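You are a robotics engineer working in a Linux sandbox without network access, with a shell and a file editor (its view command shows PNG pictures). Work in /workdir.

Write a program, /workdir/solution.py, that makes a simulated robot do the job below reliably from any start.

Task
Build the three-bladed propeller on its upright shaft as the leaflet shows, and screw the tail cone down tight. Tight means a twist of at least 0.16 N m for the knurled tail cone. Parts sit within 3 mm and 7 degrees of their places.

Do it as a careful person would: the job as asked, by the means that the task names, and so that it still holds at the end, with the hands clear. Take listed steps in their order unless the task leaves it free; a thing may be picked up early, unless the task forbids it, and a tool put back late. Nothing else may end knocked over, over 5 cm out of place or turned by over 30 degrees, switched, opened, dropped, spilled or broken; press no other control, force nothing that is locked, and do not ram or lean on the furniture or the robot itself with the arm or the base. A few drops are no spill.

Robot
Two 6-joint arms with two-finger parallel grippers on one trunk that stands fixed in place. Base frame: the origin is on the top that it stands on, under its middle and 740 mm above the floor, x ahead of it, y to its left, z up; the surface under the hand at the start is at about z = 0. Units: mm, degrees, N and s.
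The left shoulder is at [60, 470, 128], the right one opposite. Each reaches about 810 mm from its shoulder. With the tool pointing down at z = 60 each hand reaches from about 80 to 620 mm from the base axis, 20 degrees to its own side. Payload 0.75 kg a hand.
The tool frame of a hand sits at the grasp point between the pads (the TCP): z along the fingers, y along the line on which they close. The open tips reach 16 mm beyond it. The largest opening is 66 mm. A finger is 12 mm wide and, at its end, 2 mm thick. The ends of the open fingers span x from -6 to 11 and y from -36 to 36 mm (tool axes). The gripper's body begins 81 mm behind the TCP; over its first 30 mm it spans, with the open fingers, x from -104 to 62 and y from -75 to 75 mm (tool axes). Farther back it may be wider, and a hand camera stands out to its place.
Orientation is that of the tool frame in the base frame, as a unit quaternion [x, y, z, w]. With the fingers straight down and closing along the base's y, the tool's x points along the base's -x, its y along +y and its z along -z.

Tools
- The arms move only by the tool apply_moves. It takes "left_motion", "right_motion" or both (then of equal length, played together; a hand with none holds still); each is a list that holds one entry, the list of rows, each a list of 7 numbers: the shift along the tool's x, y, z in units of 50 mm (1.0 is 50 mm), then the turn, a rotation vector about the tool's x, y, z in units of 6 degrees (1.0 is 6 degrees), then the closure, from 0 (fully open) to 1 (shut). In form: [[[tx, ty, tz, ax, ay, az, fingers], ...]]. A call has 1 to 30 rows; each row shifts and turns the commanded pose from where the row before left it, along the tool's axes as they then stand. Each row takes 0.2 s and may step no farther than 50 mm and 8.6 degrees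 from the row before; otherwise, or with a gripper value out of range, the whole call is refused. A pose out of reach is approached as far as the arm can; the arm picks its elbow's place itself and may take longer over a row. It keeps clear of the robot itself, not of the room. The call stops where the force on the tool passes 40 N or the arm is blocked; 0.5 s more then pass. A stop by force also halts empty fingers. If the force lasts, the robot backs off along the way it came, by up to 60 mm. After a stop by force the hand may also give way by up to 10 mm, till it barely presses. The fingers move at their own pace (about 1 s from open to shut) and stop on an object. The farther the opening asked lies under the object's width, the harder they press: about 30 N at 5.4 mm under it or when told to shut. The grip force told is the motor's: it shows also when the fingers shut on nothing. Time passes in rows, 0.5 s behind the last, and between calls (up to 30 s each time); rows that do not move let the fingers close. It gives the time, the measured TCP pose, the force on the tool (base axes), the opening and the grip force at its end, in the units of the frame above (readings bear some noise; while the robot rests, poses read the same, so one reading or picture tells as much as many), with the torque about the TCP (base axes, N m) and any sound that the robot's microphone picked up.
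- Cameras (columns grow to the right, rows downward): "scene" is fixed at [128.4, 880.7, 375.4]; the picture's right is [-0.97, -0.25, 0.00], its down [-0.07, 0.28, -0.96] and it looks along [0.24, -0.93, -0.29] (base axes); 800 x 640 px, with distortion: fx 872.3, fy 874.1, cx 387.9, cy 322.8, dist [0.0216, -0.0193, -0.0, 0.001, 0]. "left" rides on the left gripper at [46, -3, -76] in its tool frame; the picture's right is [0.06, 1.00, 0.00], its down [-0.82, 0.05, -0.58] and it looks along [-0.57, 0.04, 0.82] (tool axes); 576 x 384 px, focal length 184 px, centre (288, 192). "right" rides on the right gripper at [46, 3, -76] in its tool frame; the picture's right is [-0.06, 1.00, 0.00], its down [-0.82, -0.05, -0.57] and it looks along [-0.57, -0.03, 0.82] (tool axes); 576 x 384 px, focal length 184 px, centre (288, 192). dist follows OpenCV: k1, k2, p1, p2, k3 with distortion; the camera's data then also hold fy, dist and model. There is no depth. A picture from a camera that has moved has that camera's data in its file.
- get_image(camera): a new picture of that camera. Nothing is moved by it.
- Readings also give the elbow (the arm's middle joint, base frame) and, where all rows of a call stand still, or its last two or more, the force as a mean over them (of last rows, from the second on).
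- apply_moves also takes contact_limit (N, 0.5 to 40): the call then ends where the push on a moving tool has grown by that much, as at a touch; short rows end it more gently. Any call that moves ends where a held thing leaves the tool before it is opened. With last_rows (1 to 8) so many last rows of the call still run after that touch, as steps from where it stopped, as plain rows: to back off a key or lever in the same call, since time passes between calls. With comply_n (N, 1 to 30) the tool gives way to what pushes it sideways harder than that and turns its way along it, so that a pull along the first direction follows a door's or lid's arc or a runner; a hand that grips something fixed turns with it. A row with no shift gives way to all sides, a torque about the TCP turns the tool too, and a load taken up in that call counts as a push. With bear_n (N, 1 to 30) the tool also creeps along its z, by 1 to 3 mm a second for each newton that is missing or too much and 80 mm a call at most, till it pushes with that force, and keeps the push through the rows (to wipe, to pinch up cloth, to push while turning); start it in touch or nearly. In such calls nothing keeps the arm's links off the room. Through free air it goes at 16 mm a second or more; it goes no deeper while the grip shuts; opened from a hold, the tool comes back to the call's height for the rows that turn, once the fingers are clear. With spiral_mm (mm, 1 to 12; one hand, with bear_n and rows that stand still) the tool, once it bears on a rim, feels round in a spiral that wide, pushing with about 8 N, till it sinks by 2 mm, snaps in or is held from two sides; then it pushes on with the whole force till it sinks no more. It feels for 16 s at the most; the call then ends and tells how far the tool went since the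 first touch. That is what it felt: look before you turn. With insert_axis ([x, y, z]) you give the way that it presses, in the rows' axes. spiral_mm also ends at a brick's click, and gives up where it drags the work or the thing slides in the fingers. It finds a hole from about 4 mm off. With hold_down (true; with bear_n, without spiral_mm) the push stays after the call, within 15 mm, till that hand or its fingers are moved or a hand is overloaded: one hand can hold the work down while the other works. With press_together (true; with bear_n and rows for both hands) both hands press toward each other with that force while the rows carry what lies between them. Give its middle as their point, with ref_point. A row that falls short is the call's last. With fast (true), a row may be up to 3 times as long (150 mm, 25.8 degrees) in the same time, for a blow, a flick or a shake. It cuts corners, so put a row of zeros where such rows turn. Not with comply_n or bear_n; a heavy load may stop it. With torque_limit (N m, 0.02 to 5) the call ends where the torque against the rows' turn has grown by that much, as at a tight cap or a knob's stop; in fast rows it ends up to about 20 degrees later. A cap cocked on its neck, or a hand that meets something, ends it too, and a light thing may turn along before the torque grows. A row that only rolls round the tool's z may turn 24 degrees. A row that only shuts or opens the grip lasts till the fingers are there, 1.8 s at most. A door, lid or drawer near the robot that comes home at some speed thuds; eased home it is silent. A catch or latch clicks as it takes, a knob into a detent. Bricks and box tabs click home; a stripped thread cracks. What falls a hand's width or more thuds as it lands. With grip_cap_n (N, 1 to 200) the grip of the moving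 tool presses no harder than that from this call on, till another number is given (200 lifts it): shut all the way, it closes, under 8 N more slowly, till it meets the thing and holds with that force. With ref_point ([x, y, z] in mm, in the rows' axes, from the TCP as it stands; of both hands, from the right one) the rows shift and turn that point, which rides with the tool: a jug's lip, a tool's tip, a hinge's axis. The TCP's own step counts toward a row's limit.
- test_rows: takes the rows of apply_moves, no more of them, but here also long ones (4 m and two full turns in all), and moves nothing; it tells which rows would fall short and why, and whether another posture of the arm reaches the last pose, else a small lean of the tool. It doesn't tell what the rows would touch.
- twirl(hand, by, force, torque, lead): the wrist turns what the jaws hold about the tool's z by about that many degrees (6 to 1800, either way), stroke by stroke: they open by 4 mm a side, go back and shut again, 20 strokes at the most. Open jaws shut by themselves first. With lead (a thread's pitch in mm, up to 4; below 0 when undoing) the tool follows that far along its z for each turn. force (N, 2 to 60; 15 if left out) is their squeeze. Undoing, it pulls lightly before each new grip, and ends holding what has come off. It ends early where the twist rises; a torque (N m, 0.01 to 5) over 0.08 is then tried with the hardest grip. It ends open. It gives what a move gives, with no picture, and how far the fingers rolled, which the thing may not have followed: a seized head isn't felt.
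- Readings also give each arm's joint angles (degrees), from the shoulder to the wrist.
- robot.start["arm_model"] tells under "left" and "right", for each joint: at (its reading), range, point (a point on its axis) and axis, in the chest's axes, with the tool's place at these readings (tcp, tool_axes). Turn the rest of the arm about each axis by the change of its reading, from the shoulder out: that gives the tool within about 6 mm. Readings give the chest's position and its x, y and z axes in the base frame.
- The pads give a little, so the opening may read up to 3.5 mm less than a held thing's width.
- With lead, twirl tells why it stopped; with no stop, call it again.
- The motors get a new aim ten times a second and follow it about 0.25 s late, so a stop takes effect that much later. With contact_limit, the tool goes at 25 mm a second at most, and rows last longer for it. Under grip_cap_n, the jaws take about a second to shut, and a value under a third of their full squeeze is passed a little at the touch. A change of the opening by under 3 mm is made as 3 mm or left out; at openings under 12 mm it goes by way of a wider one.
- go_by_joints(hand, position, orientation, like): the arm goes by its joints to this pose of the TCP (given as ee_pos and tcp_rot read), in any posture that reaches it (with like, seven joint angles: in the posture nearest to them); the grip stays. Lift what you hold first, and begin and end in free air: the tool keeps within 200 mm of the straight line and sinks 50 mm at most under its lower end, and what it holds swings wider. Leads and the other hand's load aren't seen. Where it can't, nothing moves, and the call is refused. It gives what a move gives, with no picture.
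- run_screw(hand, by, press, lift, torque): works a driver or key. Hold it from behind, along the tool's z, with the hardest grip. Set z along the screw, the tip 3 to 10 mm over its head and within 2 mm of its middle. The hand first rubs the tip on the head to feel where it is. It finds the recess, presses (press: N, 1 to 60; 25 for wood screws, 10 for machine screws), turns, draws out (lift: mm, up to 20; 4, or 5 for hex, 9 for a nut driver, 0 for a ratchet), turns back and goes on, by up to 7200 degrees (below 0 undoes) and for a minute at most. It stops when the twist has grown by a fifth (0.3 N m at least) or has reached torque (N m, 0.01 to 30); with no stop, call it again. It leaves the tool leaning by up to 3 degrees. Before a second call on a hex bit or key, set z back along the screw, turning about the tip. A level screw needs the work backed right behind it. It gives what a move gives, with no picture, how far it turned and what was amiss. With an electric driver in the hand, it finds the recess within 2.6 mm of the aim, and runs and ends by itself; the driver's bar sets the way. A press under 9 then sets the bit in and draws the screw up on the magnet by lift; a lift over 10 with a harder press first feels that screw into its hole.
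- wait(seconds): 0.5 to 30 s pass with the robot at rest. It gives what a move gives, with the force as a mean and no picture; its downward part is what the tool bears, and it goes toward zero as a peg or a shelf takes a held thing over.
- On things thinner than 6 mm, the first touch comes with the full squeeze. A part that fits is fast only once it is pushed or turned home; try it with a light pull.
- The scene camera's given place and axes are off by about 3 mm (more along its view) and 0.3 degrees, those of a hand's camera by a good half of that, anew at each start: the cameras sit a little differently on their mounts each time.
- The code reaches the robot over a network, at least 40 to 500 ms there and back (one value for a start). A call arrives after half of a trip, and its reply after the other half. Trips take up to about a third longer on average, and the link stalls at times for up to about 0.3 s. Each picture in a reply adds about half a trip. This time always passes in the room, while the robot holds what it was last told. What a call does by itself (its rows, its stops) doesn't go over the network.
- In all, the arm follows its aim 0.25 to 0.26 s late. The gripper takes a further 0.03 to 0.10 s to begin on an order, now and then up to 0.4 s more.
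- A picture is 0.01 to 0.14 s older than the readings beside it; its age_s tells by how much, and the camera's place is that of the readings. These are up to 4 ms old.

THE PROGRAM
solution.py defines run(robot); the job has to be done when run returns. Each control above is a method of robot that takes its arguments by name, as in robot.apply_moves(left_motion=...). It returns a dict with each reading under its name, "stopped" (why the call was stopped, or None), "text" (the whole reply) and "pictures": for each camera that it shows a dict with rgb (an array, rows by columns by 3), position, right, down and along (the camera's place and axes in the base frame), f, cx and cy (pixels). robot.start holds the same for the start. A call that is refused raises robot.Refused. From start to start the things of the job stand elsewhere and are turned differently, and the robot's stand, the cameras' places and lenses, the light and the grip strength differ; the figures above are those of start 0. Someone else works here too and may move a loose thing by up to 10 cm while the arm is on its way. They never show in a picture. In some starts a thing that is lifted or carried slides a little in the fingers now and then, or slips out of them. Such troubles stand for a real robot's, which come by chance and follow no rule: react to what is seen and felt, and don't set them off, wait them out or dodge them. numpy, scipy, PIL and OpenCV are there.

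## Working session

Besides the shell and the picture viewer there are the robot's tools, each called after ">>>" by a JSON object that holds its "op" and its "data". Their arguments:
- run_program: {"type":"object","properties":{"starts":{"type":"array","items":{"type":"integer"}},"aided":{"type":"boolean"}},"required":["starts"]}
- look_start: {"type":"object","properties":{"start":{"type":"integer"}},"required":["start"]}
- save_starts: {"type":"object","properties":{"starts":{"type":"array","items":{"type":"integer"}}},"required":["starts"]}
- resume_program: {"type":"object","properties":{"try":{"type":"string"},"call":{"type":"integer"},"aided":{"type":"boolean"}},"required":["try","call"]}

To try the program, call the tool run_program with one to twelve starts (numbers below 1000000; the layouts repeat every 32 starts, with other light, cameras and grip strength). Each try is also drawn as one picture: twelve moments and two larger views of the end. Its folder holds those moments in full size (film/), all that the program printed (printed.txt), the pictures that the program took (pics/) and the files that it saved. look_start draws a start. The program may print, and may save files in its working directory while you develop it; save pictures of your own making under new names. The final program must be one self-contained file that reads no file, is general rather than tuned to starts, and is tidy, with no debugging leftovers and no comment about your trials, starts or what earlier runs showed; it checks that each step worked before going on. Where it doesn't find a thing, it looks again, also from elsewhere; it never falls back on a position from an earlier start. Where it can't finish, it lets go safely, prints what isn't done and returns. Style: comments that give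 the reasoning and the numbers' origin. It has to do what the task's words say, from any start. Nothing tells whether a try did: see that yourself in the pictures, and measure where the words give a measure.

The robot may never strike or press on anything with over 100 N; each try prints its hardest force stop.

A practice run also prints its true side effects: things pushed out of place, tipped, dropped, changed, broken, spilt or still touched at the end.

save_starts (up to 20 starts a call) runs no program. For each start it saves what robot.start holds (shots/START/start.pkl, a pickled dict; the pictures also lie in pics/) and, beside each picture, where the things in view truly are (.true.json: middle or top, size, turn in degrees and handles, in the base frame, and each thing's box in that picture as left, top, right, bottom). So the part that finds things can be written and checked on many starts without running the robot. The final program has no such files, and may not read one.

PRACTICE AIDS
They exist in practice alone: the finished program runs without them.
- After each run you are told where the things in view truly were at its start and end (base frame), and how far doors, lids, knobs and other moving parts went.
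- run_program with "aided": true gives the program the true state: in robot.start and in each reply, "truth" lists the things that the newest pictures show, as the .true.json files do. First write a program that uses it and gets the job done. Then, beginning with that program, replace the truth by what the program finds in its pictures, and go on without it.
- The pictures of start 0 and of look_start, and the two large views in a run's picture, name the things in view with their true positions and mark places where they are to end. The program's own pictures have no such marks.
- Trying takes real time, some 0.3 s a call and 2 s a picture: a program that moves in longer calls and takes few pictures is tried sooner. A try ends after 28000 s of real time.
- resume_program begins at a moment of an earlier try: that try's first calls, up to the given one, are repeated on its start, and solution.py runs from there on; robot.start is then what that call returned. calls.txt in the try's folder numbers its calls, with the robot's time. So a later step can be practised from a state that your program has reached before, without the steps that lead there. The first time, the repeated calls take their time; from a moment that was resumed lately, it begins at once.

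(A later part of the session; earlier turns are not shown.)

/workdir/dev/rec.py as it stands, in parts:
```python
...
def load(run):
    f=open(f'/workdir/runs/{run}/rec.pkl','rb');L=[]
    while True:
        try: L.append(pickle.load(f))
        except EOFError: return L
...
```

```bash
cd /workdir && cat src/a_geom.py src/b_vision.py
```

```text
"""Builds the three-bladed propeller on its shaft and screws the tail cone down.

The leaflet's order is: bearing (flange down), washer, dowelled hub half, three vanes,
toothed hub half (teeth between the roots), tail cone.

The arms read their pose some degrees wrong and stick in their joints, while the bores
leave only tenths of a millimetre. So everything is measured in the hand cameras by
fitting the outlines of known shapes: the board and block tell where the hand truly is,
and a part's outline tells how it lies, how it sits in the fingers and whether it is home.

Poses are 4 x 4 matrices; lengths are in mm and angles in degrees unless noted.
"""
import cv2
import numpy as np
from scipy.spatial import ConvexHull
from scipy.spatial.transform import Rotation

DEG = np.pi / 180


class Trouble(Exception):
    """A step cannot be done as things stand."""


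# ---------------------------------------------------------------------------- geometry

def turn(axis, angle):
    """Turn about x, y or z (0, 1, 2); an array of angles gives a stack of poses."""
    angle = np.asarray(angle, float) * DEG
    T = np.tile(np.eye(4), angle.shape + (1, 1))
    i, j = (axis + 1) % 3, (axis + 2) % 3
    T[..., i, i] = T[..., j, j] = np.cos(angle)
    T[..., j, i] = np.sin(angle)
    T[..., i, j] = -np.sin(angle)
    return T


def shift(x=0., y=0., z=0.):
    T = np.eye(4)
    T[:3, 3] = x, y, z
    return T


def frame(R, p):
    T = shift(*p)
    T[:3, :3] = R
    return T


def invert(T):
    return frame(T[:3, :3].T, -T[:3, :3].T @ T[:3, 3])


def carry(T, points):
    """The points as the pose T (or each of a stack of poses) places them."""
    points = np.asarray(points, float)
    if T.ndim == 2:
        return points @ T[:3, :3].T + T[:3, 3]
    return points @ T[..., :3, :3].swapaxes(-1, -2) + T[..., None, :3, 3]


def rotvec(R):
    return Rotation.from_matrix(R).as_rotvec() / DEG


def nudge(T, step, about=None):
    """T after a step: a shift and a rotation vector, in base axes, about a point."""
    about = T[:3, 3] if about is None else about
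    R = Rotation.from_rotvec(np.asarray(step[3:]) * DEG).as_matrix()
    return frame(R, about + step[:3] - R @ about) @ T


def gap(A, B, point=(0, 0, 0)):
    """The step that takes pose A to pose B, at a point given in their own axes."""
    return np.r_[carry(B, point) - carry(A, point), rotvec(B[:3, :3] @ A[:3, :3].T)]


def length(v):
    return np.linalg.norm(v, axis=-1)


def angle_between(a, b):
    return np.arccos(np.clip((a * b).sum(-1) / length(a) / length(b), -1, 1)) / DEG


def ramp(x, a, b):
    return np.clip((x - a) / (b - a), 0, 1)


def spread(*sigmas):
    return np.diag(np.square(np.array(sigmas, float)))


def box(xs, ys, zs):
    return np.array([[x, y, z] for x in xs for y in ys for z in zs], float)


def lathe(profile, n=36, at=(0, 0)):
    """Points of a turned shape, from its (radius, height) pairs."""
    a = np.arange(n) * 2 * np.pi / n
    return np.vstack([np.c_[at[0] + r * np.cos(a), at[1] + r * np.sin(a), np.full(n, z)]
                      for r, z in profile])


def planes_of(points):
    return np.unique(ConvexHull(points).equations.round(5), axis=0)


# ------------------------------------------------------------------------------ shapes

class Shape:
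    """A union of convex solids, with samples along the edges that can show in a picture.

    holes are rims (centre, radius, side). sheets are solids that hide and collide but
    whose own edges are no true ones; curves gives their outline. keep picks the edge
    samples that are worth matching.
    """

    def __init__(self, solids, holes=(), sheets=(), curves=(), step=1.5, keep=None):
        self.solids = [*solids, *sheets]
        self.planes = [planes_of(s) for s in self.solids]
        self.corners = np.vstack(self.solids)
        self.hull = self.corners[ConvexHull(self.corners).vertices]
        self.middle = (self.hull.min(0) + self.hull.max(0)) / 2
        rows = [row for s in solids for row in self._edge_samples(s, step)]
        for centre, radius, side in holes:
            for a in np.linspace(0, 2 * np.pi, max(12, round(9 * radius / step)), False):
                c, s = np.cos(a), np.sin(a)
                rows.append([*np.add(centre, (radius * c, radius * s, 0)), -s, c, 0,
                             0, 0, side, 0, 0, side, 1, 1])
        for curve in curves:
            for p, t in zip(curve, np.gradient(curve, axis=0)):
                rows.append([*p, *t / length(t), 0, 0, 1, 0, 0, -1, 1, length(t) / step])
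        rows = np.array(rows, float)
        if keep:
            rows = rows[keep(rows[:, :3])]
        self.point, self.tangent, self.face_a, self.face_b = np.split(rows[:, :12], 4, 1)
        self.sharp, self.weight = rows[:, 12] > 0, rows[:, 13]

    @staticmethod
    def _edge_samples(points, step):
        hull = ConvexHull(points)
        normals = hull.equations[:, :3]
        for i, (corners, neighbours) in enumerate(zip(hull.simplices, hull.neighbors)):
            for k, j in enumerate(neighbours):
                fold = normals[i] @ normals[j]
                if j < i or fold > .99999:
                    continue
                a, b = points[np.delete(corners, k)]
                span = length(b - a)
                n = max(1, round(span / step))
                for t in (np.arange(n) + .5) / n:
                    # A fold under 25 degrees is a facet of a round face, not an edge.
                    yield [*(a + t * (b - a)), *(b - a) / span, *normals[i], *normals[j],
                           fold < np.cos(25 * DEG), span / n / step]

    def hides(self, points, eye):
        """Which points the shape hides from the eye (both in the shape's axes)."""
        rays = eye - points
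        hidden = np.zeros(len(points), bool)
        for planes in self.planes:
            slope = rays @ planes[:, :3].T
            depth = points @ planes[:, :3].T + planes[:, 3] + .15  # a face hides not itself
            t = -depth / np.where(abs(slope) < 1e-9, 1e-9, slope)
            enter = np.where(slope < 0, t, -1e9).max(1)
            leave = np.where(slope >= 0, t, 1e9).min(1)
            hidden |= (enter < leave) & (leave > 0) & (enter < 1)
        return hidden

    def edges(self, eye, outline_only):
        rays = eye - self.point
        a, b = (self.face_a * rays).sum(1) > 0, (self.face_b * rays).sum(1) > 0
        shown = np.flatnonzero((a != b) | (self.sharp & a & b & (not outline_only)))
        return shown[~self.hides(self.point[shown], eye)]

    def skin(self, step=2.5):
        """Points all over the surface, about step apart, for collision tests."""
        points = []
        for solid in self.solids:
            for a, b, c in solid[ConvexHull(solid).simplices]:
                n = int(max(length(a - b), length(b - c), length(c - a)) / step * 1.5) + 1
                i, j = np.triu_indices(n + 1)
                points.append(a + np.outer(i / n, b - a) + np.outer(1 - j / n, c - a))
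        points = np.vstack(points)
        return points[np.unique((points / step).round(), axis=0, return_index=True)[1]]


def sectors(radius, half_width, bottom, top):
    """What three channels along 0, 120 and 240 degrees leave standing of a disc."""
    edge = np.arcsin(half_width / radius)
    a = np.linspace(edge, 120 * DEG - edge, 10)
    plan = [*zip(radius * np.cos(a), radius * np.sin(a)), (half_width / 3 ** .5, half_width)]
    points = [(x, y, z) for x, y in plan for z in (bottom, top)]
    return [carry(turn(2, spin), points) for spin in (0, 120, 240)]


def vane_shape():
    """Origin in the middle of the root's hole, blade along x; the same upside down."""
    edge = np.array([(8.4, 4, 4), (12, 6.5, 5.7), (18, 9.7, 8), (26, 15, 10.3),
                     (34, 19.6, 11.4), (42, 23.3, 11.7), (48, 22.7, 10.2), (54, 20.8, 8.5),
                     (60, 17.2, 6.5), (65, 12.1, 3.9), (68, 5, 1.5), (68.5, 0, 0)])
    other = edge * (1, -1, -1)
    sheets = [np.vstack([edge[i:i + 2], other[i:i + 2],
                         box(edge[i:i + 2, 0], (0,), (-1, 1) if i > 1 else (-4, 4))])
              for i in range(len(edge) - 1)]
    t = np.arange(1, len(edge) - 1, .25) + .125
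    curve = np.array([np.interp(t, np.arange(len(edge)), c) for c in edge.T]).T
    return Shape([box((-7.6, 8.4), (-8, 8), (-6.8, 6.8))], sheets=sheets,
                 holes=[((0, 0, 6.8), 2.7, 1), ((0, 0, -6.8), 2.7, -1)],
                 curves=[curve, curve * (1, -1, -1)], step=1.2)


# All sizes were measured in close-up pictures and are good to about 0.2 mm. A turned
# part has its origin in the middle of the face that goes down.
DOWEL_CIRCLE = 17
SHAPES = {
    'bearing': Shape([lathe([(16, 0), (16, 5)]), lathe([(10.9, 5), (10.9, 28)])],
                     holes=[((0, 0, 28), 4.9, 1), ((0, 0, 0), 5, -1)]),
    'washer': Shape([lathe([(16, 0), (16, 4)])],
                    holes=[((0, 0, 4), 5.8, 1), ((0, 0, 0), 5.8, -1)]),
    'dowelled half': Shape(
        [lathe([(21, 0), (26, 4.4), (26, 8)], 48), lathe([(8, 8), (8, 22)], 24),
         *sectors(26, 8.5, 8, 11),
         *(carry(turn(2, spin), lathe([(2.5, 8), (2.5, 19.4)], 16, (DOWEL_CIRCLE, 0)))
           for spin in (0, 120, 240))],
        holes=[((0, 0, 22), 4.9, 1), ((0, 0, 0), 4.9, -1)]),
    'vane': vane_shape(),
    'toothed half': Shape(
        [lathe([(26, 10), (26, 12.2), (19.1, 20)], 48), *sectors(25.4, 8.3, 0, 10)],
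        holes=[((0, 0, 20), 4.85, 1), ((0, 0, 10), 4.85, -1)]),
    'cone': Shape([lathe([(16, 0), (16, 12), (15.4, 17), (14.3, 22), (12.2, 27), (8.8, 32),
                          (5, 36), (.3, 38)])], holes=[((0, 0, 0), 4.1, -1)]),
}
SKINS = {kind: shape.skin() for kind, shape in SHAPES.items()}
COLOURS = {kind: 'brass' for kind in SHAPES} | {'washer': 'red', 'cone': 'steel'}

# The board with what is fixed on it; its origin is on the table, under the shaft.
BOARD_X, BOARD_Y, BOARD_TOP = (-100, 150), (-270, 270), 12
BLOCK_HALF, BLOCK_TOP, SHAFT_TOP = 55.65, 38, 115
PEGS = [(23 + 80 * i, -142) for i in (-1, 0, 1)]
RING, WASHER_POST = (40, 130), (-50, 205)
BOARD = Shape([box(BOARD_X, BOARD_Y, (0, BOARD_TOP))], step=5)
BOARD_RIM = Shape(BOARD.solids, step=5, keep=lambda p: p[:, 2] > BOARD_TOP - .1)
# Only the top of the block shows blue; its edges are rounded by 2.2 mm.
BLOCK = Shape([np.vstack([
    box((-BLOCK_HALF + dx, BLOCK_HALF - dx), (-BLOCK_HALF + dy, BLOCK_HALF - dy), (z,))
    for inset, z in ((0, BOARD_TOP), (0, 35.8), (.17, 36.65), (.65, 37.35), (1.35, 37.83),
                     (2.2, BLOCK_TOP))
    for dx, dy in ((inset, 2.2), (2.2, inset))])], step=3,
    keep=lambda p: (p[:, 2] > 35.7) & (abs(p[:, :2]).min(1) < 52))
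STEELWORK = Shape([lathe([(4.8, BLOCK_TOP), (4.8, 99)], 24),
                   lathe([(4.5, 99), (4.5, SHAFT_TOP)], 24),
                   *(lathe([(4.2, BLOCK_TOP), (4.2, 42.3)], 12, (x, y))
                     for x in (-44, 44) for y in (-44, 44))],
                  step=2, keep=lambda p: p[:, 2] > BLOCK_TOP + .1)
STANDS = Shape([*(box((x - 10.85, x + 10.85), (y - 8.9, y + 8.9), (BOARD_TOP, 24))
                  for x, y in PEGS), lathe([(17.9, BOARD_TOP), (17.9, 18.3)], 32, RING)],
               holes=[((*RING, 18.3), 8.9, 1)], step=2,
               sheets=[*(lathe([(2.5, 24), (2.5, 36)], 8, at) for at in PEGS),
                       lathe([(8, BOARD_TOP), (8, 20)], 12, WASHER_POST),
                       lathe([(4.5, 20), (4.5, 27)], 12, WASHER_POST)],
               keep=lambda p: p[:, 2] > BOARD_TOP + .1)
# The leaflet is a card 297 mm high that leans back; its top edge stands 265 mm high.
LEAFLET_TOP, LEAFLET_RUN = 265, 134


# ------------------------------------------------------------------------------ vision

def camera_pose(picture):
    axes = np.array([picture['right'], picture['down'], picture['along']], float).T
    return frame(Rotation.from_matrix(axes).as_matrix(), picture['position'])


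def sample(image, at):
    """The image at an (n, 2) or (n, m, 2) array of pixel positions; 0 outside it."""
    at = np.asarray(at, np.float32)
    values = cv2.remap(image, at.reshape(len(at), -1, 2), None, cv2.INTER_LINEAR)
    return values.reshape(at.shape[:-1] + image.shape[2:])


class View:
    """A hand camera's picture with its pose, its edges and its colour classes."""

    def __init__(self, picture, pose, gain):
        self.pose = pose
        self.focal = picture['f']
        self.centre = np.array([picture['cx'], picture['cy']]) - .5
        self.raw = picture['rgb'][:330]  # lower rows show only the gripper
        image = cv2.GaussianBlur(self.raw * np.float32(gain), (0, 0), .7)
        red, green, blue = cv2.split(image)
        self.light = image.mean(2)
        self.level = cv2.GaussianBlur(self.light, (0, 0), 3) + 30
        # Brass on wood differs more in colour than in brightness.
        channels = cv2.merge([.6 * self.light, red - blue, 1.5 * (red - green)])
        self.dx = cv2.Sobel(channels, -1, 1, 0) / 8
        self.dy = cv2.Sobel(channels, -1, 0, 1) / 8
        self.redness = np.log((red + 8) / (green + 8))
        self.blueness = np.log((blue + 8) / (green + 8))
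        self.free = np.pad(np.ones(np.subtract(self.light.shape, 6), np.uint8), 3)
        self._classes = {}

    def colour(self, name):
        """How surely each pixel has this colour, from 0 to 1.

        With the wood balanced to (redness, blueness) = (0.17, -0.3), brass is near
        (0.33, -0.73), the table (-0.16, -0.13), and steel and paper (0.04, -0.06).
        """
        if name not in self._classes:
            r, b, light, get = self.redness, self.blueness, self.light, self.colour
            self._classes[name] = np.float32({
                'blue': lambda: ramp(b - r, .3, .6),
                'green': lambda: ramp(r, 0, -.08) * ramp(b, .12, .03) * ramp(light, 25, 45),
                'wood': lambda: ramp(r, .02, .1),
                'black': lambda: ramp(light, 105, 75) * ramp(abs(b - r), .6, .4),
                'brass': lambda: ramp(b, -.38, -.5) * ramp(b + r, -.12, -.25),
                'red': lambda: ramp(r, .4, .6) * ramp(b + r, .1, .3),
                'steel': lambda: (ramp(b, -.2, -.12) * ramp(r, -.07, -.02) * ramp(r, .2, .12)
                                  * ramp(b - r, .15, .05) * ramp(light, 60, 85)),
                'glare': lambda: ramp(self.raw[..., 1].astype(float), 225, 245),
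                'not blue': lambda: 1 - get('blue'),
                'not black': lambda: 1 - get('black'),
            }[name]())
        return self._classes[name]

    def evidence(self, kind):
        """Per pixel, from -1 (not a part of this kind) to 1; glare and holes say nothing."""
        own = self.colour(COLOURS[kind])
        against = (1 - self.colour('glare')) * ramp(self.light, 25, 50)
        if COLOURS[kind] == 'steel':  # its flanks mirror the wood
            against = against * (1 - .6 * self.colour('wood') * (1 - self.colour('brass')))
        elif COLOURS[kind] == 'brass':  # sheen and dowels look grey
            against = against * (1 - self.colour('steel'))
        return np.float32((own - (1 - own) * against) * self.free)

    @property
    def eye(self):
        return self.pose[:3, 3]

    def depth(self, points):
        return (points - self.eye) @ self.pose[:3, 2]

    def project(self, points):
        local = (points - self.eye) @ self.pose[:3, :3]
        return self.centre + self.focal * local[..., :2] / np.maximum(local[..., 2:], 1)

    def on_level(self, pixels, z):
        """Where the pixels' rays meet the level z."""
        flat = (np.asarray(pixels, float) - self.centre) / self.focal
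        rays = flat @ self.pose[:3, :2].T + self.pose[:3, 2]
        return self.eye + rays * (z - self.eye[2]) / np.minimum(rays[..., 2:], -1e-3)

    def shows(self, points):
        return (sample(self.free, self.project(points)) > 0) & (self.depth(points) > 15)

    def silhouette(self, solids, pose, corner=(0, 0), size=None):
        mask = np.zeros(size or self.free.shape, np.uint8)
        for solid in solids:
            points = carry(pose, solid)
            if self.depth(points).min() > 1:
                pixels = np.int32((self.project(points) - corner) * 8)
                cv2.fillConvexPoly(mask, cv2.convexHull(pixels), 1, shift=3)
        return mask

    def cover(self, solids, pose, margin=2):
        """Leaves the pixels behind these solids out of all further matching."""
        kernel = np.ones((2 * margin + 1,) * 2, np.uint8)
        self.free = self.free & (1 - cv2.dilate(self.silhouette(solids, pose), kernel))


class Target:
    """A shape that is expected in a view. sides names the colours inside and outside
    its outline, where only the outline is to be matched; blockers may hide it."""

    def __init__(self, view, shape, pose, sides=None, blockers=()):
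        self.view, self.shape, self.pose, self.sides = view, shape, pose, sides
        self.blockers = blockers

    def probe(self, pose, reach):
        """Looks across each edge sample, reach pixels to either side, for picture edges."""
        view, shape = self.view, self.shape
        index = shape.edges(carry(invert(pose), view.eye), self.sides is not None)
        points = carry(pose, shape.point[index])
        shown = view.shows(points) if len(index) else np.zeros(0, bool)
        for other, other_pose in self.blockers:
            back = invert(other_pose)
            shown[shown] = ~other.hides(carry(back, points[shown]), carry(back, view.eye))
        if not shown.any():
            return None
        index, points = index[shown], points[shown]
        local, pixels = carry(invert(view.pose), points), view.project(points)
        along = view.project(points + .1 * shape.tangent[index] @ pose[:3, :3].T) - pixels
        span = length(along) + 1e-9
        along /= span[:, None]
        across = along[:, ::-1] * (-1, 1)
        # pull: pixels across the edge for each mm that the sample moves.
        pull = np.c_[across, -(across * local[:, :2]).sum(1) / local[:, 2]]
        pull = pull * view.focal / local[:, 2:] @ view.pose[:3, :3].T
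        outward = (shape.face_a[index] + shape.face_b[index]) @ pose[:3, :3].T
        sign = np.where((pull * outward).sum(1) < 0, -1, 1)[:, None]
        across, along, pull = (across * sign)[:, None], along[:, None], pull * sign
        steps = np.arange(-reach - .5, reach + .6, .5)
        line = pixels[:, None] + steps[:, None] * across
        level = sample(view.level, pixels)[:, None]
        dx, dy = sample(view.dx, line), sample(view.dy, line)
        slope = length(dx * across[..., :1] + dy * across[..., 1:]) / level
        askew = length(dx * along[..., :1] + dy * along[..., 1:]) / level
        before, peak, after = slope[:, :-2], slope[:, 1:-1], slope[:, 2:]
        top = (peak >= before) & (peak > after)
        bend = np.minimum(before - 2 * peak + after, -1e-9)
        offset = steps[1:-1] + np.where(top, .25 * (before - after) / bend, 0)
        # A step of 2.5 % a pixel is about what grain and shading give by themselves.
        s = np.maximum(peak - 1.5 * askew[:, 1:-1], 0)
        strength = top * s * s / (s * s + .025 ** 2) * (.5 + np.minimum(s, .3) / .3)
        for name, side in zip(self.sides or (), (-2, 2)):
            strength = strength * sample(view.colour(name), line[:, 1:-1] + side * across)
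        weight = shape.weight[index] * np.minimum(1, 10 * span * local[:, 2] / view.focal)
        return points, pull, weight, offset, strength


def fit(targets, about, prior, blurs=(4, 2.5, 1.5, 1, .7)):
    """Finds the one step about a point that lays all targets on the pictures' edges.

    Each edge sample is drawn to the picture edges near it, within a blur (pixels) that
    narrows in turn. prior is the step's covariance. Returns the step, the share of the
    edges that found a match, and the information that the pictures gave.
    """
    step, stiffness = np.zeros(6), np.linalg.inv(prior)
    for blur in blurs:
        probes = [t.probe(nudge(t.pose, step, about), np.ceil(2.2 * blur)) for t in targets]
        if not any(probes):
            return step, 0., np.zeros((6, 6))
        points, pull, weight, offset, strength = map(np.concatenate,
                                                     zip(*filter(None, probes)))
        jacobian = np.c_[pull, np.cross(points - about - step[:3], pull) * DEG]
        change = np.zeros(6)
        for _ in range(4):
            miss = offset - (jacobian @ change)[:, None]
            match = strength * np.exp(-miss * miss / (2 * blur * blur))
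            total = match.sum(1)
            found = weight * total / (total + .15)
            weighted = jacobian.T * found / (2 * blur) ** 2
            information = weighted @ jacobian
            force = weighted @ ((match * miss).sum(1) / (total + 1e-9))
            change += np.linalg.solve(information + stiffness,
                                      force - stiffness @ (step + change))
        turned = Rotation.from_rotvec(change[3:] * DEG) * Rotation.from_rotvec(step[3:] * DEG)
        step = np.r_[step[:3] + change[:3], turned.as_rotvec() / DEG]
    return step, found.sum() / weight.sum(), information


def refine(views, kind, pose, prior, blurs=(4, 2.5, 1.5, 1, .7), blockers=()):
    """A part's pose after fitting it to the views, and the share of its edges matched."""
    shape = SHAPES[kind]
    about = carry(pose, shape.middle)
    targets = [Target(view, shape, pose, blockers=blockers) for view in views]
    step, share, _ = fit(targets, about, prior, blurs)
    return nudge(pose, step, about), share


def overlap(views, kind, pose):
    """How well the part's silhouette agrees with the colours in and just around it."""
    agree = total = 1e-9
    for view in views:
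        inside = view.silhouette(SHAPES[kind].solids, pose) & view.free
        if inside.any():
            width = int(np.sqrt(inside.sum()) / 5) + 1
            around = cv2.dilate(inside, np.ones((2 * width + 1,) * 2, np.uint8)) > inside
            evidence = view.evidence(kind)
            agree += evidence[inside > 0].sum() - np.maximum(evidence[around], 0).sum()
            total += inside.sum()
    return agree / total if total > 1 else 0.


def attitudes(kind):
    """Rough ways in which a part may lie, some 15 to 30 degrees apart."""
    if kind == 'vane':
        return [turn(2, heading) @ turn(1, pitch) @ turn(0, roll)
                for heading in range(0, 360, 15)
                for pitch, roll in ((9, -16), (5, 5), (0, -48), (22, -10), (-15, -25),
                                    (0, 55), (0, 95))]
    tilts = {'washer': (0, 22), 'bearing': (0, 28, 103, 180), 'cone': (0, 90, 107)}
    return [turn(2, heading) @ turn(1, tilt) for tilt in tilts.get(kind, (0, 22, 158, 180))
            for heading in range(0, 360, 20 if 45 < tilt < 135 else 45 if tilt % 180 else 360)]


def recognise(views, kind, spot, settle, reach=22):
    """The best pose, and its score, for a part of this kind within reach of a spot.

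    Silhouettes in all attitudes are slid over the first view; settle lets each one down
    on what lies under it. The best few are then fitted to the edges in all views.
    """
    shape, view = SHAPES[kind], views[0]
    scale = view.focal / view.depth(spot)
    half = int(1.5 * scale * length(shape.hull - shape.middle).max()) + 2
    slack = int(reach * scale)
    centre = view.project(spot).round()
    scene = np.pad(view.evidence(kind), 400)
    scene = cv2.getRectSubPix(scene, (2 * (half + slack) + 1,) * 2, tuple(centre + 400))
    guesses = []
    for attitude in attitudes(kind):
        pose = settle(kind, shift(*spot - carry(attitude, shape.middle)) @ attitude)
        middle = carry(pose, shape.middle)
        pixel = view.project(middle)
        stencil = view.silhouette(shape.solids, pose, pixel - half, (2 * half + 1,) * 2)
        _, score, _, at = cv2.minMaxLoc(
            cv2.matchTemplate(scene, np.float32(stencil), cv2.TM_CCORR))
        pixel = centre + at - slack
        for _ in range(2):
            pose = settle(kind, shift(*view.on_level(pixel, middle[2]) - middle) @ pose)
            middle = carry(pose, shape.middle)
        guesses.append((score, pose))
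    guesses.sort(key=lambda guess: -guess[0])
    loose = spread(4, 4, 3, 12, 12, 12)
    fits = [refine(views, kind, pose, loose, (3, 2, 1.3))
            for _, pose in guesses[:24 if kind == 'cone' else 8]]
    results = []
    for pose, _ in sorted(fits, key=lambda f: -f[1])[:3]:
        if 'half' in kind:  # a silhouette doesn't tell where the channels point
            pose = max((refine(views, kind, pose @ turn(2, spin), loose, (2, 1.3))
                        for spin in range(0, 120, 15)), key=lambda f: f[1])[0]
        pose, share = refine(views, kind, pose, loose, (2, 1.3, 1, .7))
        afloat = abs(pose[2, 3] - settle(kind, pose)[2, 3])
        results.append((share + .5 * overlap(views, kind, pose) - .2 * ramp(afloat, 3, 12), pose))
    return max(results, key=lambda result: result[0])
```

```bash
cd /workdir && cat src/c_arm.py src/d_bench.py
```

```text
# ---------------------------------------------------------------------------- the arms

# Link lengths and limits follow robot.start['arm_model']. The six joints are waist,
# shoulder, elbow, forearm roll, wrist pitch and wrist roll.
SHOULDERS = {'left': (60, 470, 128), 'right': (60, -470, 128)}
UPPER_ARM, FOREARM, HAND = (59.54, 0, 300.03), 300, 199.75
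JOINT_AXES = (2, 1, 1, 2, 1, 2)
LEVERS = ((0, 0, 0), UPPER_ARM, (0, 0, FOREARM), (0, 0, 0), (0, 0, 0), (0, 0, HAND))
DOWN = turn(1, 180)  # fingers down, closing along y
# Friction keeps a moving joint this far behind its aim. The shoulder, which bears the
# most, lags three times as much when it lifts (negative way) as when it lowers.
LAG_FORWARD = np.array([.12, .45, .35, .2, .3, .2])
LAG_BACKWARD = np.array([.12, 1.5, .35, .2, .3, .2])
WIDEST = 33  # half the largest opening
TIP, TIP_MIDDLE = 16, 3.5  # the fingertips' z, and the x of their middle


def links(side, joints):
    """The frame of each joint and, last, of the tool."""
    frames, T = [], shift(*SHOULDERS[side])
    for axis, angle, lever in zip(JOINT_AXES, joints, LEVERS):
        frames.append(T @ turn(axis, angle))
        T = frames[-1] @ shift(*lever)
    return np.array([*frames, T])


def tool_pose(side, joints):
    return links(side, joints)[-1]


def joints_for(side, T):
    """Elbow-up joint angles for a tool pose or a stack of them; NaN if out of reach."""
    x, y, z = np.moveaxis(T[..., :3, 3] - HAND * T[..., :3, 2] - SHOULDERS[side], -1, 0)
    upper, kink = np.hypot(*UPPER_ARM[::2]), np.arctan2(*UPPER_ARM[::2])
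    waist, radius = np.arctan2(y, x) / DEG, np.hypot(x, y)
    cosine = (radius ** 2 + z ** 2 - upper ** 2 - FOREARM ** 2) / (2 * upper * FOREARM)
    bend = np.arccos(np.where(abs(cosine) <= 1, cosine, np.nan))
    lean = np.arctan2(radius, z) - np.arctan2(FOREARM * np.sin(bend),
                                              upper + FOREARM * np.cos(bend))
    W = turn(1, -(lean + bend) / DEG) @ turn(2, -waist) @ T
    return np.stack([waist * DEG, lean - kink, bend + kink,
                     np.arctan2(W[..., 1, 2], W[..., 0, 2]),
                     np.arccos(np.clip(W[..., 2, 2], -1, 1)),
                     np.arctan2(W[..., 2, 1], -W[..., 2, 0])], -1) / DEG


def joint_motions(side, joints, point=(0, 0, 0)):
    """The step of a tool point for a degree of each joint (columns), and the torque
    (N m) that the arm's weight puts on each joint, with guessed masses."""
    frames = links(side, joints)
    pivots = frames[:6, :3, 3]
    axes = np.array([frames[i, :3, axis] for i, axis in enumerate(JOINT_AXES)])
    motions = np.c_[np.cross(axes, carry(frames[-1], point) - pivots) * DEG, axes].T
    torques = np.zeros(6)
    for newtons, centre, last in ((8, pivots[1:3].mean(0), 1), (9, pivots[2:4].mean(0), 2),
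                                  (10, carry(frames[-1], (-15, 0, -120)), 5)):
        moments = np.cross(centre - pivots, (0, 0, -newtons / 1000))
        torques[:last + 1] += (moments * axes).sum(1)[:last + 1]
    return motions, torques


def finger_solids(half):
    """The tapering end and the broad base of the finger on the +y side."""
    return [np.vstack([box((-1.5, 8.45), (half, half + 1.6), (TIP,)),
                       box((-18, 18), (half + 4.6, half + 21.6), (-30,))]),
            np.vstack([box((-20, 20), (half + 3.5, half + 23), (-30,)),
                       box((-29, 32), (half + 4, half + 27), (-48, -62))])]


def both(solids):
    return [solid * (1, side, 1) for solid in solids for side in (1, -1)]


# Rail, hand camera, the housing opposite it and the wrist, each 4 mm larger than life.
BODY = [box((-29, 29), (-79, 79), (-109, -77)), box((0, 68), (-22, 22), (-109, -68)),
        box((-126, 0), (-30, 30), (-154, -94)), box((-49, 49), (-49, 49), (-240, -109))]


class Drift:
    """Learns how far an arm's true pose lies from the one it reads.

    A Gaussian process over the joints: a shift of the base, an offset and a sag under
    weight in each joint, and a small smooth rest. The spreads are those met in pictures.
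    """
    PARAMETERS = spread(6, 6, 1.5, 1, 1, 1, 2, 1, 2.5, .01, .15, .2, .5, .4, .3)
    REST = spread(.7, .7, .7, .2, .2, .2)
    PLAY = spread(.3, .3, .3, .1, .1, .1)
    SCALE = np.array([20, 20, 20, 25, 25, 70])

    def __init__(self, side):
        self.side = side
        self.joints, self.features = np.zeros((0, 6)), np.zeros((0, 15))
        self.errors, self.noise, self.inverse = np.zeros(0), np.zeros((0, 0)), np.zeros((0, 0))

    def _features(self, joints):
        motions, torques = joint_motions(self.side, joints)
        return np.c_[np.eye(6, 3), motions, motions * torques]

    def _kernel(self, joints, features):
        near = np.exp(-length((joints[:, None] - self.joints) / self.SCALE) ** 2 / 2)
        return features @ self.PARAMETERS @ self.features.T + np.kron(near, self.REST)

    def predict(self, joints):
        """The step from the read pose to the true one, and its covariance."""
        features = self._features(joints)
        kernel = self._kernel(joints[None], features)
        gain = kernel @ self.inverse
        prior = features @ self.PARAMETERS @ features.T + self.REST + self.PLAY
        return gain @ self.errors, prior - gain @ kernel.T

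    def learn(self, joints, error, covariance):
        self.joints = np.vstack([self.joints, joints])
        self.features = np.vstack([self.features, self._features(joints)])
        self.errors = np.r_[self.errors, error]
        self.noise = np.pad(self.noise, (0, 6))
        self.noise[-6:, -6:] = covariance + self.PLAY
        self.inverse = np.linalg.inv(self._kernel(self.joints, self.features) + self.noise)


class Arm:
    """One arm with its gripper and camera. Poses given to it are true ones."""

    def __init__(self, robot, side):
        self.robot, self.side = robot, side
        self.note(robot.start)
        self.aim = self.read  # rows count from the last commanded pose
        self.closure = 0.
        self.given_mount = invert(self.read) @ camera_pose(robot.start['pictures'][side])
        self.mount, self.gain = self.given_mount, np.ones(3)
        self.drift = Drift(side)
        self.play = np.zeros(6)  # what the last picture showed beyond the drift

    def note(self, reply):
        self.read = frame(Rotation.from_quat(reply[self.side + '_tcp_rot']).as_matrix(),
                          reply[self.side + '_ee_pos'])
        self.half = reply[self.side + '_grip_width'] / 2

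    @property
    def joints(self):
        return joints_for(self.side, self.read)

    @property
    def pose(self):
        return nudge(self.read, self.drift.predict(self.joints)[0] + self.play)

    def joints_at(self, pose):
        """The joint readings at which the tool truly has this pose."""
        joints = joints_for(self.side, pose)
        for _ in range(2):
            if not np.isnan(joints).any():
                error = self.drift.predict(joints)[0] + self.play
                joints = joints_for(self.side, nudge(pose, -error))
        if np.isnan(joints).any():
            raise Trouble('a pose is out of reach')
        return joints

    def send(self, aims, **options):
        """Plays the aims as rows; returns why the robot stopped, if it did."""
        rows = []
        for aim in aims:
            start, step = self.aim, gap(self.aim, aim)
            count = int(max(length(step[:3]) / 48, length(step[3:]) / 8.4)) + 1
            for i in range(1, count + 1):
                row = invert(self.aim) @ nudge(start, step * i / count)
                self.aim = nudge(start, step * i / count)
                rows.append([float(v) for v in
                             (*row[:3, 3] / 50, *rotvec(row[:3, :3]) / 6, self.closure)])
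        for first in range(0, len(rows), 30):
            reply = self.robot.apply_moves(
                **{self.side + '_motion': [rows[first:first + 30]]}, **options)
            self.note(reply)
            if reply['stopped']:
                self.aim = self.read
                return reply['stopped']
        return None

    def drive(self, path, dwell=2):
        """Follows joint angles, aiming ahead by the lag; at rest it aims at the end,
        toward which the joints go on creeping."""
        path = np.array(path)
        way = np.clip(np.diff(np.vstack([self.joints, path]), axis=0) / .1, -1, 1)
        ahead = path + way * np.where(way > 0, LAG_FORWARD, LAG_BACKWARD)
        aims = [*ahead, *[ahead[-1]] * dwell, path[-1]]
        return self.send([tool_pose(self.side, joints) for joints in aims])

    def line(self, goal, pace=12):
        """Goes straight to a pose, at pace mm a row."""
        start = self.pose
        step = gap(start, goal)
        count = int(max(length(step[:3]) / pace, length(step[3:]) / 5)) + 1
        return self.drive([self.joints_at(nudge(start, step * i / count))
                           for i in range(1, count + 1)])

    def settle(self, goal, point=(0, 0, TIP), across=.5, height=1., rounds=10):
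        """Works a tool point onto its place. The big joints slip in steps of 2 mm or so,
        so the light wrist, which turns a third of a degree for a mm, takes up the rest."""
        tolerance = np.array([across, across, height, .8, .8, .6])
        for _ in range(rounds):
            miss = gap(self.pose, goal, point) / tolerance
            if max(length(miss[:2]), abs(miss[2]), length(miss[3:5]), abs(miss[5])) < 1:
                return True
            motions = joint_motions(self.side, self.joints, point)[0] / tolerance[:, None]
            effort = np.diag([6., 4, 4, .3, .3, .1])
            change = np.linalg.solve(motions.T @ motions + effort ** 2, motions.T @ miss)
            if self.drive([self.joints + change], dwell=3):
                return False
        return False

    def grip(self, half):
        """Sets half the opening; 0 shuts with the full squeeze."""
        self.closure = float(np.clip(1 - half / WIDEST, 0, 1))
        return self.send([self.aim] * 3)

    def picture(self):
        """A new picture; it also tells where the joints have crept to meanwhile."""
        picture = self.robot.get_image(camera=self.side)['pictures'][self.side]
        self.read = camera_pose(picture) @ invert(self.given_mount)
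        return picture

    def calibrate(self, pictures):
        """Finds the camera's true place, which is up to 2 mm off, from the open fingers,
        and a first colour balance from their nearly neutral black."""
        corners = np.concatenate([p['rgb'][335:380, columns].reshape(-1, 3) for p in pictures
                                  for columns in (slice(10, 60), slice(-60, -10))])
        black = np.median(corners, 0) + 1.
        self.gain = black[1] / black * np.exp([.02, 0, -.08])
        fingers = Shape(both(finger_solids(self.half)[:1]), step=1,
                        keep=lambda p: p[:, 2] > -24)
        targets = [Target(View(p, self.given_mount, self.gain), fingers, np.eye(4),
                          ('black', 'not black')) for p in pictures]
        about = self.given_mount[:3, 3]
        step, _, _ = fit(targets, about, spread(2, 2, 2, .11, .11, .11),
                         (5, 4, 2.5, 1.5, 1, .7, .7))
        self.mount = invert(nudge(np.eye(4), step, about)) @ self.given_mount

    def view(self, picture):
        """The picture at the pose that the drift predicts, with the fingers masked."""
        read = camera_pose(picture) @ invert(self.given_mount)
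        joints = joints_for(self.side, read)
        error, covariance = self.drift.predict(joints)
        view = View(picture, nudge(read, error) @ self.mount, self.gain)
        view.read, view.joints, view.covariance = read, joints, covariance
        view.cover(both(finger_solids(self.half)), nudge(read, error))
        return view

    def locate(self, view, landmarks):
        """Corrects the view's pose by the landmarks in it, and learns from that."""
        error, covariance = self.drift.predict(view.joints)
        tool = nudge(view.read, error)
        view.pose = tool @ self.mount
        doubt = np.sqrt(np.trace(covariance[:3, :3])) + 3 * np.sqrt(np.trace(covariance[3:, 3:]))
        blurs = [b for b in (12, 9, 6, 4) if b < doubt] + [2.5, 1.5, 1, .7]
        step = np.zeros(6)
        if len(blurs) > 4:  # only the big two-coloured outlines are safe from far off
            step = fit(landmarks[:2], tool[:3, 3], covariance, blurs[:-2])[0]
        prior = covariance + spread(.4, .4, .4, .1, .1, .1)
        rough = nudge(np.eye(4), step, tool[:3, 3])
        moved = [Target(view, t.shape, rough @ t.pose, t.sides,
                        [(shape, rough @ pose) for shape, pose in t.blockers])
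                 for t in landmarks]
        step, share, information = fit(moved, tool[:3, 3], prior, blurs[-4:])
        self.play = np.zeros(6)
        if share < .4:
            return False
        true = invert(nudge(rough, step, tool[:3, 3])) @ tool
        view.pose = true @ self.mount
        noise = np.linalg.inv(information + spread(*[1 / 30] * 3, *[1 / 10] * 3))
        self.drift.learn(view.joints, gap(view.read, true), noise)
        self.play = gap(view.read, true) - self.drift.predict(view.joints)[0]
        return True


# ---------------------------------------------------------------------- the work place

class Part:
    def __init__(self, kind, pose, score=0.):
        self.kind, self.pose, self.score = kind, pose, score
        self.fitted = False  # on the shaft
        self.in_hand = None  # its pose in the tool's axes while it is held

    @property
    def shape(self):
        return SHAPES[self.kind]

    @property
    def middle(self):
        return carry(self.pose, self.shape.middle)


def rim(xs, ys, heights):
    corners = box(xs, ys, (0,))[[0, 1, 3, 2]]
    line = np.vstack([np.linspace(a, b, int(length(b - a) / 4))
                      for a, b in zip(corners, np.roll(corners, 1, 0))])
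    return np.vstack([line + (0, 0, z) for z in heights])


FIXTURE_POINTS = np.vstack([rim(BOARD_X, BOARD_Y, (BOARD_TOP,)),
                            rim(*[(-BLOCK_HALF, BLOCK_HALF)] * 2, (BLOCK_TOP, 25)),
                            STEELWORK.skin(), STANDS.skin(3)])
# The foot of the trunk and the pedestals of the arms, as the scene camera shows them.
ROBOT_POINTS = np.vstack([
    lathe([(60, 10), (60, 30), (60, 50), (50, 70), (45, 90), (40, 110), (30, 140)], 40),
    *(lathe([(105, 10), (105, 25), (70, 45), (70, 70), (70, 100), (70, 130), (70, 170)],
            40, at[:2]) for at in SHOULDERS.values())])
HAND_PLANES = np.array([planes_of(solid) for solid in (*finger_solids(0), *BODY)])
SILL = 585  # the window sill on the right reaches to this far from the board's middle


class Bench:
    """What is known of the table: the board, the leaflet and the parts."""

    def __init__(self):
        # Until they are seen: where they would be most in the way.
        self.board = shift(300, 80)
        self.leaflet = np.array([0, 460.])  # its foot is at x = slope * y + offset
        self.parts = []

    def ground(self, points, inset=0, stands=False):
        """The height of what is fixed under each point."""
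        x, y = np.moveaxis(points[..., :2] - self.board[:2, 3], -1, 0)
        tops = [(BOARD_TOP, np.maximum(abs(x - np.mean(BOARD_X)) - np.ptp(BOARD_X) / 2,
                                       abs(y) - BOARD_Y[1])),
                (BLOCK_TOP, np.maximum(abs(x), abs(y)) - BLOCK_HALF)]
        if stands:
            tops += [(24, np.maximum(abs(x - px) - 11, abs(y - py) - 9)) for px, py in PEGS]
            tops += [(18, np.hypot(x - RING[0], y - RING[1]) - 18),
                     (20, np.hypot(x - WASHER_POST[0], y - WASHER_POST[1]) - 8)]
        return np.max([top * (outside < -inset) for top, outside in tops], 0)

    def before_leaflet(self, points):
        """The distance of each point in front of the leaflet's face."""
        x, y, z = np.moveaxis(points, -1, 0)
        return (np.polyval(self.leaflet, y) + z * LEAFLET_RUN / LEAFLET_TOP - x) * .89

    def let_down(self, kind, pose):
        """The pose lowered or raised till the part touches what is under it."""
        points = carry(pose, SKINS[kind][::3])
        return shift(z=(self.ground(points, 1.5, True) - points[:, 2]).max()) @ pose

    def obstacles(self, but=None):
        """Points on everything that stands up from the flat tops."""
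        return np.vstack([carry(self.board, FIXTURE_POINTS), ROBOT_POINTS,
                          *(carry(p.pose, SKINS[p.kind]) for p in self.parts
                            if p is not but and p.in_hand is None)])

    def headroom(self, poses, half):
        """The hand's clearance from the flat tops and the leaflet. A fingertip that
        grazes a top does no harm on an arm this soft, so that counts 3 mm more."""
        corners = carry(poses, np.vstack([*both(finger_solids(half)), *BODY]))
        return np.minimum(corners[..., 2] - self.ground(corners) + 3,
                          self.before_leaflet(corners) - 2).min(-1)

    @staticmethod
    def elbowroom(pose, half, points):
        """The hand's clearance from these points, up to 30 mm."""
        local = carry(invert(pose), points)
        local[:, 1] = abs(local[:, 1])
        local = local[(local[:, 2] < 46) & (local[:, 1] < 110) & (abs(local[:, 0] + 30) < 130)]
        planes = HAND_PLANES.copy()
        planes[:2, :, 3] -= planes[:2, :, 1] * half
        return (planes[..., :3] @ local.T + planes[..., 3:]).max(1).min(initial=30)

    def strain(self, side, joints):
        """A cost that grows toward the ends of the joints' ranges; infinite beyond them."""
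        waist, shoulder, elbow, twist, pitch, roll = np.moveaxis(joints, -1, 0)
        # A nearly straight elbow loses its hold on the reach, a straight wrist on the roll.
        cost = (ramp(elbow, 45, 24) ** 2 * 6 + ramp(pitch, 108, 122) ** 2 * 4
                + ramp(pitch, 35, 15) ** 2 * 4 + ramp(abs(roll), 150, 169) ** 2 * 4
                + (twist / 70) ** 2)
        valid = ((24 < elbow) & (elbow < 165) & (15 < pitch) & (pitch < 122)
                 & (abs(roll) < 169) & (abs(twist) < 110) & (shoulder < 65))
        if side == 'right':  # leaning back swings the upper arm's top out toward the sill
            lean = UPPER_ARM[2] * np.sin(shoulder * DEG) - 25
            corner = SHOULDERS[side][1] + lean * np.sin(waist * DEG) - 40 * np.cos(waist * DEG)
            valid &= corner > self.board[1, 3] - SILL
        return np.where(valid, cost, np.inf)

    def landmarks(self, view):
        """The fixed shapes to be sought in a view; the two plainest come first."""
        block = [(BLOCK, self.board)]
        return [Target(view, BOARD, self.board, ('wood', 'green'), block),
                Target(view, BLOCK, self.board, ('blue', 'not blue'), [(STEELWORK, self.board)]),
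                Target(view, STEELWORK, self.board, ('not blue', 'blue')),
                Target(view, STANDS, self.board, None, block),
                Target(view, BOARD_RIM, self.board, None, block)]

    def find_board(self, views):
        """Places the board by the block, the one blue square of its size on the table."""
        grid = np.stack(np.mgrid[60:560:4, -400:400:4, BLOCK_TOP:BLOCK_TOP + 1], -1)[:, :, 0]
        blue = cv2.blur(mosaic(views, 'blue', grid), (28, 28))
        if blue.max() < .5:
            raise Trouble('the blue block is not in view')
        self.board = shift(*grid[blue > blue.max() - .02].mean(0)[:2])

    def find_leaflet(self, views):
        """Fits a line to the foot of the leaflet, where white paper begins."""
        x, y = self.board[:2, 3]
        grid = np.stack(np.mgrid[x + 155:x + 300:2, y - 280:y + 340:10, 0:1], -1)[:, :, 0]
        paper = cv2.blur(mosaic(views, 'steel', grid), (1, 7)) > .5
        foot = grid[paper.argmax(0), np.arange(paper.shape[1])][paper.sum(0) > 12]
        if len(foot) > 10:
            slopes = np.tan(np.arange(-12, 12.1, .5) * DEG)
            offsets = foot[:, 0] - np.outer(slopes, foot[:, 1])
            middles = np.median(offsets, 1)
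            best = np.minimum(abs(offsets - middles[:, None]), 5).sum(1).argmin()
            self.leaflet = np.array([slopes[best], middles[best] - 1])

    def cover_leaflet(self, view):
        """Masks the leaflet, whose drawings have the parts' colours."""
        pixels = np.stack(np.meshgrid(*map(np.arange, view.free.shape[::-1])), -1)
        view.free &= self.before_leaflet(view.on_level(pixels, 0)) > 0


def mosaic(views, colour, grid):
    """A colour's share at each point of a level grid, as a mean over the views."""
    total, weight = 0, 1e-6
    for view in views:
        pixels, depth = view.project(grid), view.depth(grid)
        share = sample(view.free, pixels) * (depth > 50) * (300 / length(grid - view.eye)) ** 4
        total, weight = total + share * sample(view.colour(colour), pixels), weight + share
    return np.float32(total / weight)
```

```bash
cd /workdir && cat src/e_job.py; ls shots | tr '\n' ' '; ls runs; cat dev/sheet.py; python3 -c "
import json;d=json.load(open('shots/0/pics/000_scene.true.json'));print(json.dumps(d)[:2500])"
```

```text
# ----------------------------------------------------------------------------- the job

# Tool places (x, distance from the middle line, pitch) from which the camera covers the
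# table in three strips; it sees little more than 30 degrees fore and aft.
SURVEY = ((420, 270, -10), (420, 80, -10), (330, 70, 0), (250, 60, 20), (290, 220, 28),
          (360, 270, 5))
SURVEY_HEIGHT = 200
PARKED = (444, 402, 230)
STOCK = {'bearing': 1, 'washer': 1, 'dowelled half': 1, 'vane': 3, 'toothed half': 1,
         'cone': 1}


class Job:
    def __init__(self, robot):
        self.robot = robot
        self.bench = Bench()
        self.arms = [Arm(robot, side) for side in SHOULDERS]

    # -- moving about

    def travel(self, arm, joints, load=None):
        """Goes to these joint angles by the lowest arc that keeps clear of everything."""
        points = self.bench.obstacles()
        start, best = arm.joints, None
        if load is not None:
            load_planes = planes_of(carry(load.in_hand, box(*zip(load.shape.hull.min(0),
                                                                 load.shape.hull.max(0)))))
        for lift, fold in ((0, 0), (4, 0), (8, 0), (12, 3), (18, 6), (24, 12), (32, 20)):
            t = np.linspace(0, 1, 21)[:, None]
            arc = np.minimum(1, 5 * np.minimum(t, 1 - t)) * (0, -lift, fold, 0, 0, 0)
            path = start + t * (joints - start) + arc
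            poses = np.array([nudge(tool_pose(arm.side, q), arm.drift.predict(q)[0])
                              for q in path])
            room = np.minimum(self.bench.headroom(poses, arm.half),
                              [self.bench.elbowroom(T, arm.half, points) for T in poses])
            if load is not None:
                corners = carry(poses @ load.in_hand, load.shape.hull)
                room = np.minimum.reduce([
                    room, (corners[..., 2] - self.bench.ground(corners)).min(1),
                    self.bench.before_leaflet(corners).min(1),
                    [(carry(invert(T), points) @ load_planes[:, :3].T
                      + load_planes[:, 3]).max(1).min() for T in poses]])
            # The arm sags and lags by over a centimetre on its way, less near the ends.
            away = np.minimum(*(length(poses[:, :3, 3] - poses[end, :3, 3]) for end in (0, -1)))
            spare = (room - np.minimum(20, min(room[0], room[-1], 10) - 1 + away / 4)).min()
            if best is None or spare > best[0]:
                best = spare, path, poses
            if spare >= 0:
                break
        _, path, poses = best
        steps = np.array([gap(a, b) for a, b in zip(poses, poses[1:])])
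        rows = np.r_[0, np.maximum(length(steps[:, :3]) / 30, length(steps[:, 3:]) / 7).cumsum()]
        at = np.linspace(0, rows[-1], int(rows[-1]) + 2)[1:]
        arm.play = np.zeros(6)
        return arm.drive(np.array([np.interp(at, rows, q) for q in path.T]).T)

    def park(self, arm):
        x, y, z = PARKED
        place = shift(x, y * np.sign(SHOULDERS[arm.side][1]), z)
        if length(arm.read[:3, 3] - place[:3, 3]) > 30:
            self.travel(arm, joints_for(arm.side, place @ DOWN))

    # -- seeing

    def sweep(self, arm):
        """Pictures of the arm's half of the table."""
        pictures = []
        for x, y, pitch in SURVEY:
            place = shift(x, y * np.sign(SHOULDERS[arm.side][1]), SURVEY_HEIGHT)
            self.travel(arm, joints_for(arm.side, place @ DOWN @ turn(1, pitch)))
            pictures.append(arm.picture())
        self.park(arm)
        return pictures

    def first_survey(self):
        """Calibrates both cameras and finds the board, the leaflet and the parts."""
        for arm in self.arms:
            arm.grip(WIDEST)
            self.park(arm)
        pictures = {arm: self.sweep(arm) for arm in self.arms}
        for arm in self.arms:
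            arm.calibrate(pictures[arm])
        self.bench.find_board([arm.view(p) for arm in self.arms for p in pictures[arm]])
        views = []
        for arm in self.arms:
            self.balance(arm, pictures[arm])
            own = [arm.view(p) for p in pictures[arm]]
            # The views nearest the block go first, while the drift is still unknown.
            for view in sorted(own, key=lambda v: length(v.eye - self.bench.board[:3, 3])):
                arm.locate(view, self.bench.landmarks(view))
            views += own
        self.bench.find_leaflet(views)
        self.take_stock(views)

    def balance(self, arm, pictures):
        """Sets the camera's colour balance by the board's wood."""
        grid = np.stack(np.mgrid[-80:130:6, -250:250:6, BOARD_TOP:BOARD_TOP + 1], -1)
        points = carry(self.bench.board, grid.reshape(-1, 3))
        wood = []
        for view in map(arm.view, pictures):
            pixels = sample(view.raw, view.project(points))[view.shows(points)]
            wood.append(pixels[pixels.max(1) < 250] + 1.)
        wood = np.concatenate(wood)
        arm.gain = np.exp((.17, 0, -.3) - np.median(np.log(wood / wood[:, 1:2]), 0))

    def spots(self, views, colour):
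        """Places where several square centimetres have a part's colour, largest first."""
        found = []
        for view in views:
            mask = np.uint8(view.colour(colour) > .5) & view.free
            if colour == 'brass':  # sheen would cut a blade in two
                mask = cv2.morphologyEx(mask, cv2.MORPH_CLOSE, np.ones((9, 9), np.uint8))
            mask = cv2.morphologyEx(mask, cv2.MORPH_OPEN, np.ones((4, 4), np.uint8))
            _, _, stats, centres = cv2.connectedComponentsWithStats(mask)
            for pixels, centre in zip(stats[1:, cv2.CC_STAT_AREA], centres[1:]):
                spot = view.on_level(centre, self.bench.ground(view.on_level(centre, 20)) + 12)
                area = pixels * (view.depth(spot) / view.focal) ** 2
                on_block = abs(spot - self.bench.board[:3, 3])[:2].max() < 35
                if (100 < area < 6000 and length(spot - view.eye) < 420 and not on_block
                        and spot[0] > 50 and self.bench.before_leaflet(spot) > 0):
                    found.append((area, spot))
        spots = []
        for _, spot in sorted(found, key=lambda f: -f[0]):
            if all(length(spot - other) > 25 for other in spots):
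                spots.append(spot)
        return spots

    def take_stock(self, views):
        """Tells the loose parts apart and shares the places out among them."""
        for view in views:
            self.bench.cover_leaflet(view)
        guesses = []
        for colour in ('brass', 'red', 'steel'):
            for spot in self.spots(views, colour)[:10]:
                around = spot + box((-25, 0, 25), (-25, 0, 25), (0,))
                near = sorted((v for v in views if v.shows(around).sum() > 3),
                              key=lambda v: length(spot - v.eye) / v.shows(around).mean() ** 2)
                for kind in STOCK:
                    if near and COLOURS[kind] == colour:
                        score, pose = recognise(near[:3], kind, spot, self.bench.let_down)
                        guesses.append(Part(kind, pose, score))
        parts = self.bench.parts
        for guess in sorted(guesses, key=lambda g: -g.score):
            if (sum(p.kind == guess.kind for p in parts) < STOCK[guess.kind]
                    and all(length(p.middle - guess.middle) > 30 for p in parts)):
                parts.append(guess)
        self.guesses = guesses


def run(robot):
    Job(robot).first_survey()
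0 1 10 11 12 13 14 15 16 17 18 19 2 20 21 22 23 24 25 26 27 28 29 3 30 31 4 5 6 7 8 9 003_start0
004_start0
005_start0
006_start0
007_start1
007_start12
007_start4
007_start7
008_start0
008_start33
import sys,pickle,cv2,numpy as np
def sheet(ims,cols,out):
    h=max(i.shape[0] for i in ims);w=max(i.shape[1] for i in ims);rows=-(-len(ims)//cols)
    M=np.zeros((rows*h,cols*w,3),np.uint8)
    for k,i in enumerate(ims): M[k//cols*h:k//cols*h+i.shape[0],k%cols*w:k%cols*w+i.shape[1]]=i
    cv2.imwrite(out,M[...,::-1])
def lab(im,t):
    im=np.ascontiguousarray(im).copy();cv2.putText(im,t,(3,14),0,.5,(0,0,0),3);cv2.putText(im,t,(3,14),0,.5,(255,255,0),1);return im
{"time_s": 0.0, "things": [{"name": "flanged stern bearing", "centre": [229.0, 179.0, 26.0], "size": [32.0, 32.0, 28.0], "yaw": 163.0, "tilt": 0, "foot_top_z": [12.0, 40.0], "box": [460, 446, 495, 488]}, {"name": "red thrust washer", "centre": [270.0, 280.0, 22.0], "size": [32.0, 32.0, 4.0], "yaw": -90.0, "tilt": 0, "foot_top_z": [20.0, 24.0], "box": [387, 507, 427, 532]}, {"name": "dowelled hub half", "centre": [429.0, 113.0, 23.0], "size": [52.0, 52.0, 22.0], "yaw": 1.0, "tilt": 0, "foot_top_z": [12.0, 34.0], "box": [267, 404, 319, 438]}, {"name": "propeller vane", "centre": [163.0, -8.0, 6.0], "size": [76.0, 46.0, 24.0], "yaw": -92.0, "tilt": 19, "foot_top_z": [-17.0, 29.0], "box": [542, 405, 590, 431]}, {"name": "propeller vane", "centre": [345.0, -100.0, 18.0], "size": [76.0, 46.0, 24.0], "yaw": -172.0, "tilt": 19, "foot_top_z": [-5.0, 41.0], "box": [388, 351, 450, 374]}, {"name": "propeller vane", "centre": [463.0, -75.0, 17.0], "size": [76.0, 46.0, 24.0], "yaw": 67.0, "tilt": 16, "foot_top_z": [-5.0, 40.0], "box": [295, 343, 346, 375]}, {"name": "toothed hub half", "centre": [360.0, 290.0, 22.0], "size": [52.0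, 52.0, 20.0], "yaw": -90.0, "tilt": 0, "foot_top_z": [12.0, 32.0], "box": [263, 489, 328, 540]}, {"name": "knurled tail cone", "centre": [460.0, 302.0, 26.0], "size": [32.0, 32.0, 38.0], "yaw": 39.0, "tilt": 107, "foot_top_z": [2.0, 49.0], "box": [155, 476, 207, 518]}, {"name": "blue shaft block", "centre": [320.0, 75.0, 64.0], "size": [112.0, 112.0, 103.0], "yaw": -90.0, "tilt": 0, "foot_top_z": [12.0, 115.0], "box": [338, 328, 468, 450]}, {"name": "propeller board", "centre": [345.0, 75.0, 18.0], "size": [540.0, 250.0, 36.0], "yaw": -90.0, "tilt": 0, "foot_top_z": [0.0, 36.0], "box": [141, 337, 530, 599]}, {"name": "propeller leaflet", "centre": [620.0, 134.0, 133.0], "size": [420.0, 193.0, 265.0], "yaw": -92.0, "tilt": 0, "foot_top_z": [0.0, 265.0], "box": [-26, 152, 280, 544]}, {"name": "yellow duster", "centre": [329.0, 556.0, 13.0], "corners": [[228.0, 640.0, 1.0], [216.0, 480.0, 1.0], [433.0, 486.0, 1.0], [429.0, 641.0, 1.0]], "top_z": 46.0, "own_corners": [[216.0, 480.0, 1.0], [433.0, 486.0, 1.0], [429.0, 641.0, 1.0], [228.0, 640.0, 1.0]], "lies_open": 0.4}]}
```

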